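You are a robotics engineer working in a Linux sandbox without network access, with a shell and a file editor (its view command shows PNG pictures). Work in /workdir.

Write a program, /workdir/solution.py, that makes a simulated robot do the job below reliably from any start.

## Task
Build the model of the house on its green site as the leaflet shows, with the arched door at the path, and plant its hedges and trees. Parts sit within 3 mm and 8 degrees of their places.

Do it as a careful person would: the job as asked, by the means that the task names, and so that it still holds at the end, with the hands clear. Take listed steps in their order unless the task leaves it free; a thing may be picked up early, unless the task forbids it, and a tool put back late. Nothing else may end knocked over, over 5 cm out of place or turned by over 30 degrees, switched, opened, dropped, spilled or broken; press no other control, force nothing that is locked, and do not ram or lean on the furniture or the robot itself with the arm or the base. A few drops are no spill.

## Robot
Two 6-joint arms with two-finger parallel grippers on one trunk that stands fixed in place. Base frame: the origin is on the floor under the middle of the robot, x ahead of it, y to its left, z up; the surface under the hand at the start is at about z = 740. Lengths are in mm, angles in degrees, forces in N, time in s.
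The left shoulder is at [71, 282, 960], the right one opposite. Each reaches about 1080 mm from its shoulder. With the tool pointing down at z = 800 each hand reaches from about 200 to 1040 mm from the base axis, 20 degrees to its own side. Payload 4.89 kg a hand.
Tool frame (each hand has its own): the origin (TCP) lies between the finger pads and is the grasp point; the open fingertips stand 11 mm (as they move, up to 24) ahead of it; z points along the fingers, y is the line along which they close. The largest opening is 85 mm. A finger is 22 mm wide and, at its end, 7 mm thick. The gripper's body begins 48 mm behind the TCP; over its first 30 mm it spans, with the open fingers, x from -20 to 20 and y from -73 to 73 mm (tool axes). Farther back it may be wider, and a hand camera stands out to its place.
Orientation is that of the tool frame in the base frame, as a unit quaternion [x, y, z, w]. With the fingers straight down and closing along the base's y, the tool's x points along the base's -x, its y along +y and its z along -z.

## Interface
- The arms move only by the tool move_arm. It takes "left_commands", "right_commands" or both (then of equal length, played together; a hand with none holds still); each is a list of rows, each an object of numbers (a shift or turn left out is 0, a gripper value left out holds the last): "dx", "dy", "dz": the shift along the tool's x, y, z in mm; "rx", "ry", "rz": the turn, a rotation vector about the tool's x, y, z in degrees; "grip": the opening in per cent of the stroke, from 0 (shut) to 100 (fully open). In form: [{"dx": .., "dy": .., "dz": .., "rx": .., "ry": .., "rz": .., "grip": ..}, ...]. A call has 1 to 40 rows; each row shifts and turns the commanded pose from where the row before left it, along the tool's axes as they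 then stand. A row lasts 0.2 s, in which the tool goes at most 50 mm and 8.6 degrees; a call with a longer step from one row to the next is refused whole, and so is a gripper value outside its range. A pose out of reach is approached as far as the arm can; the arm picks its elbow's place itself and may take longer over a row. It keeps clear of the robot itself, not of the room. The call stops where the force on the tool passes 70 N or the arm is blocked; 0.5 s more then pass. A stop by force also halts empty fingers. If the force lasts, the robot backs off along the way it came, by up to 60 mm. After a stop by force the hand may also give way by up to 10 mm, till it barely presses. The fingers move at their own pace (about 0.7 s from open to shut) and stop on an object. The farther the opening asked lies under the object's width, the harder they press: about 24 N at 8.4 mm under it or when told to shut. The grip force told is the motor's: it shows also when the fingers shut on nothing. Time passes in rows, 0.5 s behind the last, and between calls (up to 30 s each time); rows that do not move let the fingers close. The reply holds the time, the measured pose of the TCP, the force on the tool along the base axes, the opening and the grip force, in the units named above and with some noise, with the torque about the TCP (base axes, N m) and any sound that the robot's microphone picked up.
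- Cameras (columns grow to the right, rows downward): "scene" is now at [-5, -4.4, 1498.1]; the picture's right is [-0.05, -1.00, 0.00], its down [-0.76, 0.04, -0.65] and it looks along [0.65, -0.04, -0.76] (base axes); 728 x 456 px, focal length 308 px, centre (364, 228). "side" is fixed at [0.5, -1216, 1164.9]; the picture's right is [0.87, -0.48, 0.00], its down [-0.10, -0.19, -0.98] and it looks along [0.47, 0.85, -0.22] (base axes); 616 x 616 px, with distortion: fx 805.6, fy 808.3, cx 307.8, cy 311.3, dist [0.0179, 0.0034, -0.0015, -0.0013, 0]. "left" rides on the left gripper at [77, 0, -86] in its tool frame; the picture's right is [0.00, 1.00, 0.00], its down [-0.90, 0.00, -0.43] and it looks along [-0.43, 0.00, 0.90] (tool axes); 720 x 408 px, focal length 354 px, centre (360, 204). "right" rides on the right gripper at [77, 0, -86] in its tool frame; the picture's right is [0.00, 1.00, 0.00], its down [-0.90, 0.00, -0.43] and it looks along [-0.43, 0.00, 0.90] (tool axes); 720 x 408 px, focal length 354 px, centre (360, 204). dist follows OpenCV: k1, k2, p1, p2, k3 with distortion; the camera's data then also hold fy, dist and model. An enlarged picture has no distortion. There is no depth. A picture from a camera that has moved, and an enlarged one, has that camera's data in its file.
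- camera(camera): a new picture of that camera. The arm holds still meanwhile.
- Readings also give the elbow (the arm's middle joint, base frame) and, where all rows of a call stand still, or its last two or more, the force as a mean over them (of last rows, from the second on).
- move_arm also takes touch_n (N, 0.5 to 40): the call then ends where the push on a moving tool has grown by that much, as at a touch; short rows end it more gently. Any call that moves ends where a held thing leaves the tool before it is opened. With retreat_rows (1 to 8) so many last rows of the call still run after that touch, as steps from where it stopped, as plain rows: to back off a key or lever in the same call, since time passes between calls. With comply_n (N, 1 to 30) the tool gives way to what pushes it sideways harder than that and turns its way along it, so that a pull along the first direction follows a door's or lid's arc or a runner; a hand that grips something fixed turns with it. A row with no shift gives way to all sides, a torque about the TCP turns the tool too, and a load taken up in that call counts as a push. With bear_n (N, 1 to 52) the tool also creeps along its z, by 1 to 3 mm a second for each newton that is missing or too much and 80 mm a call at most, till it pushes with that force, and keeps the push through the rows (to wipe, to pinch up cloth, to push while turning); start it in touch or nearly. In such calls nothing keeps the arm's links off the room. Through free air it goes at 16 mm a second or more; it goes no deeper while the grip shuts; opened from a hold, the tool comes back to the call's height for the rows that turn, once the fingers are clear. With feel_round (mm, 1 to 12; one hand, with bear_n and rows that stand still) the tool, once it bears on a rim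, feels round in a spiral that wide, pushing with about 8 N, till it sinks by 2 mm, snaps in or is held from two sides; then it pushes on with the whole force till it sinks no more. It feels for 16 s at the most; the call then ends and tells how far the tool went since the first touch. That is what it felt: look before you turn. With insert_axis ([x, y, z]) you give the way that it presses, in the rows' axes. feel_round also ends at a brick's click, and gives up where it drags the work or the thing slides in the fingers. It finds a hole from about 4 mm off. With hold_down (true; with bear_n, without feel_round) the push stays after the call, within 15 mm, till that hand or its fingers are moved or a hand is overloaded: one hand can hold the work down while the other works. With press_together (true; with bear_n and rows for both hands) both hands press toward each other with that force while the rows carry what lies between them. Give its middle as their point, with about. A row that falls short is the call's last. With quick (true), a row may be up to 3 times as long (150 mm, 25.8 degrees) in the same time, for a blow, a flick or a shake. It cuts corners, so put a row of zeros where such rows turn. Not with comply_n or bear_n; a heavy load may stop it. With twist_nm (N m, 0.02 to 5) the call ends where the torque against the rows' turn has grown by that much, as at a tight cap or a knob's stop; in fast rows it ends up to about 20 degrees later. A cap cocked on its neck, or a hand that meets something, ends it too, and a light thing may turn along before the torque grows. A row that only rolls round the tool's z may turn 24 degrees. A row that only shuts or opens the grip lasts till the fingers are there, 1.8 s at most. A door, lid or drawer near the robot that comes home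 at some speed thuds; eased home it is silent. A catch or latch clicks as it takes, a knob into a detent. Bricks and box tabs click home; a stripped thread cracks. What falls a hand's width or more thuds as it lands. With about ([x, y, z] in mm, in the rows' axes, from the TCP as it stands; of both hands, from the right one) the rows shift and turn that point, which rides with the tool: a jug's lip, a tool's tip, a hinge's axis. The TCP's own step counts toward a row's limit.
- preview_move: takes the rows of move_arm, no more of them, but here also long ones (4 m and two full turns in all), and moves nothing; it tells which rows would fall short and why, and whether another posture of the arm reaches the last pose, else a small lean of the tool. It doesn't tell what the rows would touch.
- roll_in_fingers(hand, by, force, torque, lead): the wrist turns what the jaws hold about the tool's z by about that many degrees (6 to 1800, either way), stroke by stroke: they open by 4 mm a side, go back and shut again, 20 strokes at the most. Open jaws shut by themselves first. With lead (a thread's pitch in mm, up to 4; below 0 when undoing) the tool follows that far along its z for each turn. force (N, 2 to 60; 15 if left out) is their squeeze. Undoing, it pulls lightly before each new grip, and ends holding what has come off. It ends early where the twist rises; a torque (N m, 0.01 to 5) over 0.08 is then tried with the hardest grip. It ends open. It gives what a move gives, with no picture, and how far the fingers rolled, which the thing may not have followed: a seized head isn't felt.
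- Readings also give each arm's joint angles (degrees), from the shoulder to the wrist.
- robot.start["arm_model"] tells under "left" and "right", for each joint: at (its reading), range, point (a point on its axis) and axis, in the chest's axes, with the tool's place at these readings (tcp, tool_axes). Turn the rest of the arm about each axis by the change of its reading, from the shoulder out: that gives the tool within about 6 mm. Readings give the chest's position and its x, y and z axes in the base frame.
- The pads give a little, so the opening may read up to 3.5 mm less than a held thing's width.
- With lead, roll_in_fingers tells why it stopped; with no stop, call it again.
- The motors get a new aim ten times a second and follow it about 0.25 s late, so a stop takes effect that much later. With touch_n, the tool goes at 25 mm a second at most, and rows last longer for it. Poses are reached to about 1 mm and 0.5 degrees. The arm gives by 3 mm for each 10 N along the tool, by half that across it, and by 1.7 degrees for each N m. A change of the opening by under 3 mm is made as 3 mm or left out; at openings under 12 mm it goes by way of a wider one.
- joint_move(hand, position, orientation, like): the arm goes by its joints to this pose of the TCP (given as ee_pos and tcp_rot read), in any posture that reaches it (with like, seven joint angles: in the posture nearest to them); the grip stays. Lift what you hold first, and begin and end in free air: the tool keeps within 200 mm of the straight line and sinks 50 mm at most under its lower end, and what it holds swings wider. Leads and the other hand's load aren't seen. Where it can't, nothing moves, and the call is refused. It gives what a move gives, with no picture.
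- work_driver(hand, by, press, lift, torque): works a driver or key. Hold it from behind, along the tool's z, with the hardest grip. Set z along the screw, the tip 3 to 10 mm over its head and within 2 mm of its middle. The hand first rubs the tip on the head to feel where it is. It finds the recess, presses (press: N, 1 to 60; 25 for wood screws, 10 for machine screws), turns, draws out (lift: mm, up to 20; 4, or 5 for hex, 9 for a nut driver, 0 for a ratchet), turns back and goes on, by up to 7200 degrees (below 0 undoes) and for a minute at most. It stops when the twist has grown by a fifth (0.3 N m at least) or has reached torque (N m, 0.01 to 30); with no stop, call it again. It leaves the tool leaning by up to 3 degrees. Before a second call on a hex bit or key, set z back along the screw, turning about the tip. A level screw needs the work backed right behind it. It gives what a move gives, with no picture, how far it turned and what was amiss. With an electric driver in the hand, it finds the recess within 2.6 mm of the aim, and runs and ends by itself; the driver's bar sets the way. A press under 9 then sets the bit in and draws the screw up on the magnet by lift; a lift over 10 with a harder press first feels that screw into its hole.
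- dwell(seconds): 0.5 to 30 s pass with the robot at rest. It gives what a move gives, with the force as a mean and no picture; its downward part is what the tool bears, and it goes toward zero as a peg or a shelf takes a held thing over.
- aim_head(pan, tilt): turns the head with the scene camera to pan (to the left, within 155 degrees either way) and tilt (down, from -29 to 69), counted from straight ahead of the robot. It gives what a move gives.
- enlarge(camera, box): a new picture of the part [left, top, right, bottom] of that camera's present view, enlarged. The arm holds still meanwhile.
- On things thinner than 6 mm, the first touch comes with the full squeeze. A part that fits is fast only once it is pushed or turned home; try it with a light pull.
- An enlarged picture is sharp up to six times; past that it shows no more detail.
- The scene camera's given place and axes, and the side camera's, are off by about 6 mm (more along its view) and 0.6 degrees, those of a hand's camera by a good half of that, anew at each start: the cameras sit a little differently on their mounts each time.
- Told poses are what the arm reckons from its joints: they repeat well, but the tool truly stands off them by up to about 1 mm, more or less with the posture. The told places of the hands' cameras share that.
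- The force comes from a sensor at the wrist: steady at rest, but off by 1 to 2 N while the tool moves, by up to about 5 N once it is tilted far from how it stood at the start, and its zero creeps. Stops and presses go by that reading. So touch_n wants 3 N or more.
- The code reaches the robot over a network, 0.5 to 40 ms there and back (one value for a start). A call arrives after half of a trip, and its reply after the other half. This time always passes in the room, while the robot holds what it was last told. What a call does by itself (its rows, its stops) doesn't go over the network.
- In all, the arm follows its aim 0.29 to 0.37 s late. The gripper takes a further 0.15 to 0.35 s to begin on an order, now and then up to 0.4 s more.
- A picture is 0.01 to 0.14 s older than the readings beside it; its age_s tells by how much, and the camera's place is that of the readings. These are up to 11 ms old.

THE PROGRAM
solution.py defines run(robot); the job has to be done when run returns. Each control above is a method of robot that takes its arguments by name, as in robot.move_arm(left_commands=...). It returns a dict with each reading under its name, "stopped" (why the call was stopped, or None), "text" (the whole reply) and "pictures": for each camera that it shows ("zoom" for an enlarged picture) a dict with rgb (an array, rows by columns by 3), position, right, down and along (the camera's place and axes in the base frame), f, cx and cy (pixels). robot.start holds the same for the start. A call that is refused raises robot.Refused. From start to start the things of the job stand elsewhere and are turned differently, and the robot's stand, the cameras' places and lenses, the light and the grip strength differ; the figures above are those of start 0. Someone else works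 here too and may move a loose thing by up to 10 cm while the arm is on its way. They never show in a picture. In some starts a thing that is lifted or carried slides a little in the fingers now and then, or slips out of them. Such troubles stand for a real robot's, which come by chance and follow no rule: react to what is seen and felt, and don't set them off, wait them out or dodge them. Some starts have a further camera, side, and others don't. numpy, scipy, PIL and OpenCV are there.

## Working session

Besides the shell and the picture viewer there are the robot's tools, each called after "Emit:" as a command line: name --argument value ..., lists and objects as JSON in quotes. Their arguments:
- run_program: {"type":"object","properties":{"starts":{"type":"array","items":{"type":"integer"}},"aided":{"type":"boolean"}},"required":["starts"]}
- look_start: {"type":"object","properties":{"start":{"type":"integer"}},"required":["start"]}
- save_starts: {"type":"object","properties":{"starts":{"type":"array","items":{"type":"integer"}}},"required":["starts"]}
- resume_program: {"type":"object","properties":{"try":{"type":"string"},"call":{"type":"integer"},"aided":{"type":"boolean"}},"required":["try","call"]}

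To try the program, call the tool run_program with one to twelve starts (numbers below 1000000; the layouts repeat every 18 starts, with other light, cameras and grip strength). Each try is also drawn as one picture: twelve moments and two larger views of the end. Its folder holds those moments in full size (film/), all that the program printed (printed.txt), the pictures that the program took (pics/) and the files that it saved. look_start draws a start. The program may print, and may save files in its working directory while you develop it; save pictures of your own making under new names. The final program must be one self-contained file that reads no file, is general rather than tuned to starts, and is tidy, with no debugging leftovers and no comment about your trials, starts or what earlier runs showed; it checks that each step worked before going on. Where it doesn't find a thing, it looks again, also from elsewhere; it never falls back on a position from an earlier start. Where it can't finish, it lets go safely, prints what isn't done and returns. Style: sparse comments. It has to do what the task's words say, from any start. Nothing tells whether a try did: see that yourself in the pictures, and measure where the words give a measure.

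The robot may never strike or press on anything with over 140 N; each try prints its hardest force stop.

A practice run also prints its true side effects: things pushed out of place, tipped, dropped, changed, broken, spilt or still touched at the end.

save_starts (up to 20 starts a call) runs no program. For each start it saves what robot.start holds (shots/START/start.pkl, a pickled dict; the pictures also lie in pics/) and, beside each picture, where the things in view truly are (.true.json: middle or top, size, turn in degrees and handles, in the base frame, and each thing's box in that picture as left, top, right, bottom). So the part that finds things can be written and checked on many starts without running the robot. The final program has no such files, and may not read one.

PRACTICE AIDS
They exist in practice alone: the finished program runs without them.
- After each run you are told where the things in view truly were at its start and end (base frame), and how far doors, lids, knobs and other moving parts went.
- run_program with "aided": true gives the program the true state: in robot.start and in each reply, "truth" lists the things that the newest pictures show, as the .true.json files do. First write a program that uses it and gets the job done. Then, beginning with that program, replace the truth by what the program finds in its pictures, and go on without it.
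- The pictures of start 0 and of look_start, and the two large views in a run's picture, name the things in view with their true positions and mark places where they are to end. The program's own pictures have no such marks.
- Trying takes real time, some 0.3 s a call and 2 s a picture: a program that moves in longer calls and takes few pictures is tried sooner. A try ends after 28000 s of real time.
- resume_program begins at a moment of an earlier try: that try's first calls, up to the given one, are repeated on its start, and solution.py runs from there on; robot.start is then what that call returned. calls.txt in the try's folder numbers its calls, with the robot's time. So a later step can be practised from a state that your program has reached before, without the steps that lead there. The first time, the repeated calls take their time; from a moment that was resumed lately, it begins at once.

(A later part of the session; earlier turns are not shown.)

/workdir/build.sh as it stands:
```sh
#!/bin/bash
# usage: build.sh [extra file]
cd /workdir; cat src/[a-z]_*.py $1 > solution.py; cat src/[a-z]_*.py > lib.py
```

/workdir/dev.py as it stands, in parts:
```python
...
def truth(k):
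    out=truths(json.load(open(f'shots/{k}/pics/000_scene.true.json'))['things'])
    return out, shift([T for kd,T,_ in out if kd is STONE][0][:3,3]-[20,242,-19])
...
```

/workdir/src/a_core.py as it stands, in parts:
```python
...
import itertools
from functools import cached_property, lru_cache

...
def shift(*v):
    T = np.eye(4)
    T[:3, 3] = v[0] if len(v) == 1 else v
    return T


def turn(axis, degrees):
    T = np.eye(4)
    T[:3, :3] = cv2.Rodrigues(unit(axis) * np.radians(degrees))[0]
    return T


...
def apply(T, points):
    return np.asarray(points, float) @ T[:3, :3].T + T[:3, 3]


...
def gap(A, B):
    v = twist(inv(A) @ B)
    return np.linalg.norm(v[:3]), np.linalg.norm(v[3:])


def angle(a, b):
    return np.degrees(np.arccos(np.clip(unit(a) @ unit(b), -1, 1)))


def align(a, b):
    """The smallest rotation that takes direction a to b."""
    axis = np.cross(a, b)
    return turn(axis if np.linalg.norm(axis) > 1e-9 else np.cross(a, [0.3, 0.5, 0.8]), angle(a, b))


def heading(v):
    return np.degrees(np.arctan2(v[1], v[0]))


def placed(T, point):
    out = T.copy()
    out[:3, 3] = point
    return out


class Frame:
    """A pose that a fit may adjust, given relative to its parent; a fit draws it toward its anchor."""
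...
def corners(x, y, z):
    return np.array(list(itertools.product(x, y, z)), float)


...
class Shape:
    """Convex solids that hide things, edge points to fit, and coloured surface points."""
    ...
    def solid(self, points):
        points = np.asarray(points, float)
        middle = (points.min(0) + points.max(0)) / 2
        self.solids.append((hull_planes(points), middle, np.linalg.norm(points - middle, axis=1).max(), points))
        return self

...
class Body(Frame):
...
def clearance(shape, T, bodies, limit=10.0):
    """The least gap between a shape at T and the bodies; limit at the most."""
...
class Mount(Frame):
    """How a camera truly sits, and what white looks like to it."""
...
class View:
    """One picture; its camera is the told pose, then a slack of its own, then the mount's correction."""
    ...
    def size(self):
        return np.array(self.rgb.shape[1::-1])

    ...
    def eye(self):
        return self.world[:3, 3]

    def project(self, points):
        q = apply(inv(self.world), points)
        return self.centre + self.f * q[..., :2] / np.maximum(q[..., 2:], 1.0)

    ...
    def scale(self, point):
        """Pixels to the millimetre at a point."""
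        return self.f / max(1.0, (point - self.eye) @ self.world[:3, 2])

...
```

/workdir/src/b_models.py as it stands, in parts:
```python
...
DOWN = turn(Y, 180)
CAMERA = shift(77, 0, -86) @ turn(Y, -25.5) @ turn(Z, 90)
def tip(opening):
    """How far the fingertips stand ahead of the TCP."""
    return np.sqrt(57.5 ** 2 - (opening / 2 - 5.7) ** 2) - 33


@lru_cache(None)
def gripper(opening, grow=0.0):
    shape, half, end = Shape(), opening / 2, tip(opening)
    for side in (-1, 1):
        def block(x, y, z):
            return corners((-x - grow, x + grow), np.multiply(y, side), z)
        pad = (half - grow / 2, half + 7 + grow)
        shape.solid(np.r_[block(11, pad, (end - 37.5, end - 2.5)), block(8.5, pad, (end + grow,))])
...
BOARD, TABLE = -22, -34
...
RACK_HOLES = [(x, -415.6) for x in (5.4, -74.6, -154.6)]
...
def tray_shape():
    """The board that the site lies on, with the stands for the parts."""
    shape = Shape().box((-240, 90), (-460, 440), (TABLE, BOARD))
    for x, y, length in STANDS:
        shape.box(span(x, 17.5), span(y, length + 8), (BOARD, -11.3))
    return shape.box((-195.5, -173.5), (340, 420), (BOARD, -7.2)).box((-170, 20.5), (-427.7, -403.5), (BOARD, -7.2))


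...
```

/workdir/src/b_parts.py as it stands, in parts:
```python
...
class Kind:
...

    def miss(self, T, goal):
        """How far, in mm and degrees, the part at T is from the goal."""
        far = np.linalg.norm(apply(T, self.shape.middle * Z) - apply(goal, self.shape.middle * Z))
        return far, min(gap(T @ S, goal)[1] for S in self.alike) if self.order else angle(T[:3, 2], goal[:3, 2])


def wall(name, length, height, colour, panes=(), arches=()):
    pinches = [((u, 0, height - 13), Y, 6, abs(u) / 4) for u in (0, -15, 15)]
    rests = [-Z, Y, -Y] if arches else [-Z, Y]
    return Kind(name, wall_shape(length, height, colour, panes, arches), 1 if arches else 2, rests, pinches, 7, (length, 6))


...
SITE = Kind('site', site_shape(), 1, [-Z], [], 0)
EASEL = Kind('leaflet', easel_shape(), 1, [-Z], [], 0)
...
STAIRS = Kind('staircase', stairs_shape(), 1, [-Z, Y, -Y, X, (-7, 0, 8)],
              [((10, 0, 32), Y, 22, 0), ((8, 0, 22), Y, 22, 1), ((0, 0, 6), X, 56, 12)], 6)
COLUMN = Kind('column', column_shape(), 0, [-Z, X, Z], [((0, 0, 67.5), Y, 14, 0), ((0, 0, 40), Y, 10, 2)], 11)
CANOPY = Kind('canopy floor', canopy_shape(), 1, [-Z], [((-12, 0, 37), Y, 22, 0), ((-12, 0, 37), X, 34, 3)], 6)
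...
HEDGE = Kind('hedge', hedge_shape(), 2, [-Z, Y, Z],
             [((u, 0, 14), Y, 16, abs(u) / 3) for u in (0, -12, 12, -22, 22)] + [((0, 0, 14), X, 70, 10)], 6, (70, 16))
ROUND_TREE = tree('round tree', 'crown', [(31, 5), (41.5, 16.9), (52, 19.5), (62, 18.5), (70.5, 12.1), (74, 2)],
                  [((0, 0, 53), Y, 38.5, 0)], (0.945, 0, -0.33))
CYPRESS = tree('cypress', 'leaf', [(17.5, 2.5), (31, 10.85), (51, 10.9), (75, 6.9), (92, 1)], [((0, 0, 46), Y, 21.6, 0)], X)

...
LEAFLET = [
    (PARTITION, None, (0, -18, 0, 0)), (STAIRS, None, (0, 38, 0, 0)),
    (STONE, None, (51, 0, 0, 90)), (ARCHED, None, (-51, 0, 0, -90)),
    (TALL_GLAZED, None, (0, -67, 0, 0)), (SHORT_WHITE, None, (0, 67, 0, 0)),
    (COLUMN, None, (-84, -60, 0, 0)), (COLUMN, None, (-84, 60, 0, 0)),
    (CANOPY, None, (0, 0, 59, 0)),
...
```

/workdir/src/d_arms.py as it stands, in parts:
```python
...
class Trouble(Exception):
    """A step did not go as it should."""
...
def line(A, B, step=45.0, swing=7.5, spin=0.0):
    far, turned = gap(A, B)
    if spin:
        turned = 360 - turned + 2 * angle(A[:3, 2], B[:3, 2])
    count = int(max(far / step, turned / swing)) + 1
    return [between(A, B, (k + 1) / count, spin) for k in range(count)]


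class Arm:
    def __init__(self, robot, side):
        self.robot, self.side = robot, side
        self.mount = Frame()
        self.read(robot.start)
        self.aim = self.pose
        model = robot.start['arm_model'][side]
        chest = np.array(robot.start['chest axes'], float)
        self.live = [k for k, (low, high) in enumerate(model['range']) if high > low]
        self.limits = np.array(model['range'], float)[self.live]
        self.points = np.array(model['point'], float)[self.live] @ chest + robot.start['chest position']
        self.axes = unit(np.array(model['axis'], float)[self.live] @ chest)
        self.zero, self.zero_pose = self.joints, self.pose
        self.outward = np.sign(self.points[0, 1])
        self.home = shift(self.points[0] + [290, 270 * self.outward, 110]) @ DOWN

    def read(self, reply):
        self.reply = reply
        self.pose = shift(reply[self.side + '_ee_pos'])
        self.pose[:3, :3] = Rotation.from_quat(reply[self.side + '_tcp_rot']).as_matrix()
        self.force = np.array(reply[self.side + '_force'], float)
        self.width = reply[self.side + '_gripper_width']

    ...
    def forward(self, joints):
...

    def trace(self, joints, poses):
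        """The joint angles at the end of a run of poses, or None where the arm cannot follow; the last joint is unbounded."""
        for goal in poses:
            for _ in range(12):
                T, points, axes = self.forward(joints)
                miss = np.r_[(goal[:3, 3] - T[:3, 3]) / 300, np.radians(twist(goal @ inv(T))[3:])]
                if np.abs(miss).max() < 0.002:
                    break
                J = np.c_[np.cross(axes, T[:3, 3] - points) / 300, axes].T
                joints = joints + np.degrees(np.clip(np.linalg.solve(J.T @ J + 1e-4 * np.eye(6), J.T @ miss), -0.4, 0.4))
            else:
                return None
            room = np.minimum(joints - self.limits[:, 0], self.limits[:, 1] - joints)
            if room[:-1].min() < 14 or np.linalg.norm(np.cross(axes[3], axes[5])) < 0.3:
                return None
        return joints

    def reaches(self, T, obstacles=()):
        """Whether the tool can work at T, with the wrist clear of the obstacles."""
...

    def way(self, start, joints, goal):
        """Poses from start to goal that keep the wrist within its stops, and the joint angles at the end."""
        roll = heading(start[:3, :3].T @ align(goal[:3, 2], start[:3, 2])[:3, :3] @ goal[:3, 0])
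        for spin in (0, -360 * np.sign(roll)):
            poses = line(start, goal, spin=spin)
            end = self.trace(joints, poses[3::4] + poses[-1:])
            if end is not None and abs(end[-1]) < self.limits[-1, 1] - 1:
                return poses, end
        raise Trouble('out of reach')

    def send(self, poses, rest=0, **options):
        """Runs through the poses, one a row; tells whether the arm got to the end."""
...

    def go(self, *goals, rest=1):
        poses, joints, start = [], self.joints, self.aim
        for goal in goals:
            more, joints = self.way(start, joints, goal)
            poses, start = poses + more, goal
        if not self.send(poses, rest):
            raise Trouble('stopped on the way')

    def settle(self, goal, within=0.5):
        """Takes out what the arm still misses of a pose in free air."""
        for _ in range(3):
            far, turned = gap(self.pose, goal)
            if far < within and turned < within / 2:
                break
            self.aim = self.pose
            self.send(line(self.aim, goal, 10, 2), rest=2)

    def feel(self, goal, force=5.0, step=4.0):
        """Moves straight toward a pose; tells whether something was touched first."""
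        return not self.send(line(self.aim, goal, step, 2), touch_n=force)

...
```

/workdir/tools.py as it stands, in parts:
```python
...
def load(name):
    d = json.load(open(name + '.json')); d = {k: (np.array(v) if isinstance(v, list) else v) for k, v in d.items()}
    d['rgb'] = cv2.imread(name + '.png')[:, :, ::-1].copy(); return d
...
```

```bash
cd /workdir; python3 - <<'E'
p='src/d_arms.py'; s=open(p).read()
def rep(a,b):
    global s
    assert s.count(a)==1,a
    s=s.replace(a,b)
rep("        self.mount = Frame()\n","")
rep('''class Arm:
''','''@lru_cache(None)
def link(length):
    return Shape().solid(corners((-45, 45), (-45, 45), (-30, length + 30)))


class Arm:
''')
rep('''        self.home = shift(self.points[0] + [290, 270 * self.outward, 110]) @ DOWN
''','''        self.home = shift(self.points[0] + [290, 270 * self.outward, 110]) @ DOWN
        self.load = None
''')
rep('''    def trace(self''','''    def bodies(self, grow=0.0):
        points = self.forward(self.joints)[1]
        links = [Body(link(round(np.linalg.norm(b - a))), placed(align(Z, b - a), a)) for a, b in zip(points[1:], points[2:])]
        return links + [Body(gripper(round(self.width), grow), self.pose)]

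    def trace(self''')
rep('''    def way(self, start, joints, goal):''','''    def way(self, start, joints, goal, step=45.0):''')
rep("poses = line(start, goal, spin=spin)","poses = line(start, goal, step, spin=spin)")
rep('''    def go(self, *goals, rest=1):
        poses, joints, start = [], self.joints, self.aim
        for goal in goals:
            more, joints = self.way(start, joints, goal)
            poses, start = poses + more, goal
        if not self.send(poses, rest):
            raise Trouble('stopped on the way')
''','''    def go(self, *goals, step=45.0):
        """Moves through free air, with a pause at each goal."""
        poses, joints, start = [], self.joints, self.aim
        for goal in goals:
            if max(gap(start, goal)) > 0.2:
                more, joints = self.way(start, joints, goal, step)
                poses, start = poses + more + [goal] * 2, goal
        if not self.send(poses):
            raise Trouble('stopped on the way')
''')
s=s[:s.index("    def settle(self")]+s[s.index("    def feel(self"):]
s+='''

class Eye:
    """A camera, on a hand or on the head."""

    def __init__(self, robot, arm=None):
        self.robot, self.arm, self.name = robot, arm, arm.side if arm else 'scene'
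        self.mount, self.play = Mount(), (0.8, 0.2) if arm else (0.3, 0.03)
        self.lens = View(robot.start['pictures'][self.name], self.mount)

    @property
    def view(self):
        """The camera's geometry as it stands now."""
        if self.arm:
            self.lens.slack.T = self.arm.pose @ CAMERA
        return self.lens

    def whole(self, covers):
        picture = self.robot.camera(camera=self.name)['pictures'][self.name]
        self.lens = View(picture, self.mount)
        return View(picture, self.mount, covers, self.play)

    def closeup(self, point, width, covers):
        view = self.view
        half = view.size / 2 * np.clip(width * view.scale(point) / view.size[0], 1 / 6, 1)
        middle = np.clip(view.project(point), half, view.size - half)
        box = np.r_[middle - half, middle + half].round(1).tolist()
        return View(self.robot.enlarge(camera=self.name, box=box)['pictures']['zoom'], self.mount, covers, self.play)


def looking_at(point, far, yaw, pitch):
    """The tool pose whose camera looks at a point, toward yaw and by pitch off the vertical."""
    T = turn(Z, yaw) @ turn(Y, 25.5 - pitch) @ DOWN
    return placed(T, point - apply(T @ CAMERA, Z * far))
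'''
open(p,'w').write(s)

p='src/b_parts.py'; s=open(p).read()
rep("[((0, 0, 67.5), Y, 14, 0), ((0, 0, 40), Y, 10, 2)]","[((0, 0, 60), Y, 14, 0), ((0, 0, 40), Y, 10, 2)]")
rep("Y, 38.5, 0)","Y, 39, 0)")
rep("Y, 21.6, 0)","Y, 22, 0)")
rep('''def wall(name''','''class Part(Body):
    def __init__(self, kind, T):
        super().__init__(kind.shape, T)
        self.kind = kind


def wall(name''')
rep('''    def miss(self, T, goal):
        """How far, in mm and degrees, the part at T is from the goal."""
        far = np.linalg.norm(apply(T, self.shape.middle * Z) - apply(goal, self.shape.middle * Z))
        return far, min(gap(T @ S, goal)[1] for S in self.alike) if self.order else angle(T[:3, 2], goal[:3, 2])
''','''    def nearest(self, T, to):
        """Of the poses that look like T, the one that is turned most like another."""
        if self.order:
            return min((T @ S for S in self.alike), key=lambda A: gap(A, to)[1])
        return placed(align(to[:3, 2], T[:3, 2]) @ to, T[:3, 3])

    def miss(self, T, goal):
        """How far, in mm and degrees, the part at T is from the goal."""
        up = shift(self.shape.middle * Z)
        return gap(self.nearest(T, goal) @ up, goal @ up)
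''')
open(p,'w').write(s)
E
cat > src/e_plan.py <<'E'


# ---------------------------------------------------------------- choosing a grip

Grip = namedtuple('Grip', 'T width cost')
Stance = namedtuple('Stance', 'cost T opening')
Plan = namedtuple('Plan', 'cost arm grip pick place')

MOST_TILT = 62
STANDOFF = 60


@lru_cache(None)
def grips(kind):
    """Every tool pose, in the part's frame, that pinches it; deep grips cost least."""
    out, body = [], [Body(kind.shape)]
    for (point, axis, width, cost), flip, lean in itertools.product(kind.pinches, (1, -1), range(-180, 180, 15)):
        z, R = apply(turn(axis, lean), -Z), np.eye(4)
        R[:3, :3] = np.c_[np.cross(axis * flip, z), axis * flip, z]
        for reach, shallow in ((14, 0), (10, 1), (7, 2.5), (4.5, 4.5), (2, 7)):
            T = placed(R, point + z * (reach - tip(width)))
            if clearance(gripper(width + 5), T, body, 2) > 1:
                out.append(Grip(T, width, cost + shallow))
    return out


def tilt(T):
    return angle(T[:3, 2], -Z)


def room(T, width, opening, bodies):
    """The least gap round the hand as it comes to T open, shuts there and lifts."""
    least = clearance(gripper(width), T, bodies, 6)
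    poses = [T] + [T @ shift(0, 0, -d) for d in (20, 40, STANDOFF)] + [shift(0, 0, d) @ T for d in (20, 50) if tilt(T) > 5]
    for pose in poses:
        if least > 1:
            least = clearance(gripper(opening), pose, bodies, least)
    return least


def stance(arm, poses, width, margins, bodies, budget, extra=None):
    """The cheapest of some tool poses to work at, with the opening to use there."""
    def effort(T):
        return (tilt(T) / 15) ** 2 + angle(T[:3, 0], -X) / 300

    best = None
    for T in sorted(poses, key=effort):
        if effort(T) >= budget:
            break
        if tilt(T) > MOST_TILT or not all(arm.reaches(P, bodies) for P in (T, shift(0, 0, 90) @ T)):
            continue
        free, opening = 1.0, None
        for margin in margins:
            wide = min(85, width + margin)
            least = min(room(T, width, wide, bodies), (wide - width) * 0.6)
            if least <= free:
                break
            free, opening = least, wide
        if opening:
            cost = effort(T) + (6 - free) ** 2 / 3 + (extra(T) if extra else 0)
            if cost < budget:
                best, budget = Stance(cost - 0.3, T, opening), cost - 0.3
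    return best


def level(kind, T):
    """A round part's pose, rolled so that its y lies level."""
    if kind.order or abs(T[2, 2]) > 0.995:
        return T
    return T @ turn(Z, heading(T[2, :2]))


def best_plan(arms, kind, start, goal, bodies, extra=None):
    """The best arm and grip to take a part from start to goal."""
    picks, places = ([level(kind, T) @ S for S in kind.alike] for T in (start, goal))
    options = []
    for grip in grips(kind):
        leans = [min(tilt(T @ grip.T) for T in poses) for poses in (picks, places)]
        for arm in arms if max(leans) < MOST_TILT else ():
            base = grip.cost + np.linalg.norm(start[:3, 3] - arm.points[0]) / 100
            options.append((base + sum((lean / 15) ** 2 for lean in leans), base, (leans[1] / 15) ** 2, arm, grip))
    best = Plan(90, None, None, None, None)
    for bound, base, later, arm, grip in sorted(options, key=lambda option: option[0]):
        if bound >= best.cost:
            break
        pick = stance(arm, [T @ grip.T for T in picks], grip.width, (10, 16, 24), bodies, best.cost - base - later)
        place = pick and stance(arm, [T @ grip.T for T in places], grip.width, (8,), bodies, best.cost - base - pick.cost,
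                                extra and (lambda T: extra(arm, grip, T)))
        if place:
            best = Plan(base + pick.cost + place.cost, arm, grip, pick, place)
    return best if best.arm else None


def corner_first(kind, end, side, deep, along, across, pitch, roll):
    """A square foot's pose over its socket, pivoting about one corner that is so deep in and so far past the rim's corner."""
    corner = np.multiply((*kind.foot, 0), (end, side, 0)) / 2
    return shift(corner + (end * along, side * across, kind.depth)) @ turn(Y, end * pitch) @ turn(X, -side * roll) @ shift(-corner - Z * deep)
E
sed -i 's/^from functools import/from collections import namedtuple\nfrom functools import/' src/a_core.py
./build.sh; cat > m4.py <<'E'
from dev import *
for k in map(int,sys.argv[1:]):
    s=pickle.load(open(f'shots/{k}/start.pkl','rb'))
    class R: start=s
    arms=[Arm(R,'left'),Arm(R,'right')]
    tr,S=truth(k); parts=[Part(kd,T) for kd,T,_ in tr]
    parts+=[Part(CYPRESS,S@shift(*RACK_HOLES[2],-18.2)),Part(ROUND_TREE,S@shift(*RACK_HOLES[1],-18.2)),Part(ROUND_TREE,S@shift(60,-440,-18)@turn(Z,100)@align(ROUND_TREE.rests[1],-Z)),Part(HEDGE,S@shift(-190,-100,-22)@turn(Z,40))]
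    fixed=[Body(SITE.shape,S),Body(tray_shape(),S),Body(EASEL.shape,S@shift(117,0,-34)),Body(Shape().solid(corners((-400,500),(-900,900),(-60,TABLE))),S)]
    done={None:S}; todo=list(parts)
    for kind,parent,(x,y,z,a) in LEAFLET:
        goal=done[parent]@shift(x,y,z-kind.depth)@turn(Z,a); done[kind]=goal
        part=[p for p in todo if p.kind is kind][0]; todo.remove(part); t=time.time()
        p=best_plan(arms,kind,part.T,goal,fixed+[q for q in parts if q is not part]); part.T=goal
        if p: print(kind.name[:12].ljust(12),f'{time.time()-t:.1f}s',p.arm.side[0],f'{p.cost:.1f} grip {p.grip.cost:.1f}',apply(p.grip.T,Z*tip(p.grip.width)).round(),f'pick {p.pick.cost:.1f} t{tilt(p.pick.T):.0f} o{p.pick.opening} place {p.place.cost:.1f} t{tilt(p.place.T):.0f} cam{heading(p.place.T[:3,0]):.0f}')
        else: print(kind.name,'none',time.time()-t)
E
python3 m4.py 4
```

```text
partition    0.4s l 6.8 grip 0.0 [ 0.  0. 31.] pick 0.0 t0 o16 place 0.2 t0 cam180
staircase    0.6s l 5.9 grip 0.0 [10.  0. 18.] pick -0.2 t0 o32 place 0.2 t0 cam180
stone wall   0.4s l 8.5 grip 0.0 [ 0.  0. 39.] pick 0.0 t0 o16 place 0.5 t0 cam-90
arched wall  0.4s l 8.9 grip 0.0 [ 0.  0. 39.] pick 0.0 t0 o16 place 0.5 t0 cam90
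tall glazed  0.4s l 8.1 grip 0.0 [ 0.  0. 39.] pick 0.0 t0 o16 place 0.2 t0 cam180
short white  0.6s l 10.2 grip 0.0 [ 0.  0. 39.] pick 0.0 t0 o16 place 1.9 t0 cam180
column       0.8s l 5.8 grip 0.0 [ 0.  0. 46.] pick -0.3 t0 o24 place 0.2 t0 cam180
column       0.6s l 5.8 grip 0.0 [ 0.  0. 46.] pick -0.3 t0 o24 place 0.2 t0 cam180
canopy floor 0.4s r 8.1 grip 0.0 [-12.   0.  23.] pick 0.0 t0 o32 place 0.2 t0 cam180
long slatted 0.5s l 8.0 grip 0.0 [ 0.  0. 27.] pick 0.0 t0 o16 place 0.5 t0 cam-90
long slatted 1.7s l 11.2 grip 0.0 [ 0.  0. 27.] pick 0.0 t0 o16 place 4.1 t0 cam-90
low glazed w 0.4s l 7.2 grip 0.0 [ 0.  0. 27.] pick 0.0 t0 o16 place 0.2 t0 cam180
short slatte 0.3s l 7.6 grip 0.0 [ 0.  0. 27.] pick 0.0 t0 o16 place 0.2 t0 cam180
roof         0.8s l 11.2 grip 2.5 [ 0.  0. 17.] pick -0.3 t0 o46 place 0.2 t0 cam180
chimney      0.5s l 7.4 grip 1.0 [ 0.  0. 16.] pick -0.2 t0 o28 place 0.2 t0 cam180
cypress      1.8s r 8.3 grip 0.0 [ 4.  0. 32.] pick 0.7 t15 o32 place 1.3 t15 cam-135
round tree   18.7s l 28.8 grip 0.0 [10.  0. 43.] pick 8.9 t45 o49 place 9.4 t45 cam120
round tree   5.2s r 22.7 grip 2.5 [ 3.  0. 47.] pick 7.6 t41 o63 place 4.4 t30 cam-135
hedge        18.0s l 20.0 grip 11.8 [-22.   0.  10.] pick -0.3 t0 o26 place 2.1 t0 cam90
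hedge        4.2s r 13.4 grip 4.5 [ 0.  0. 10.] pick -0.2 t0 o26 place 2.1 t0 cam-90
```

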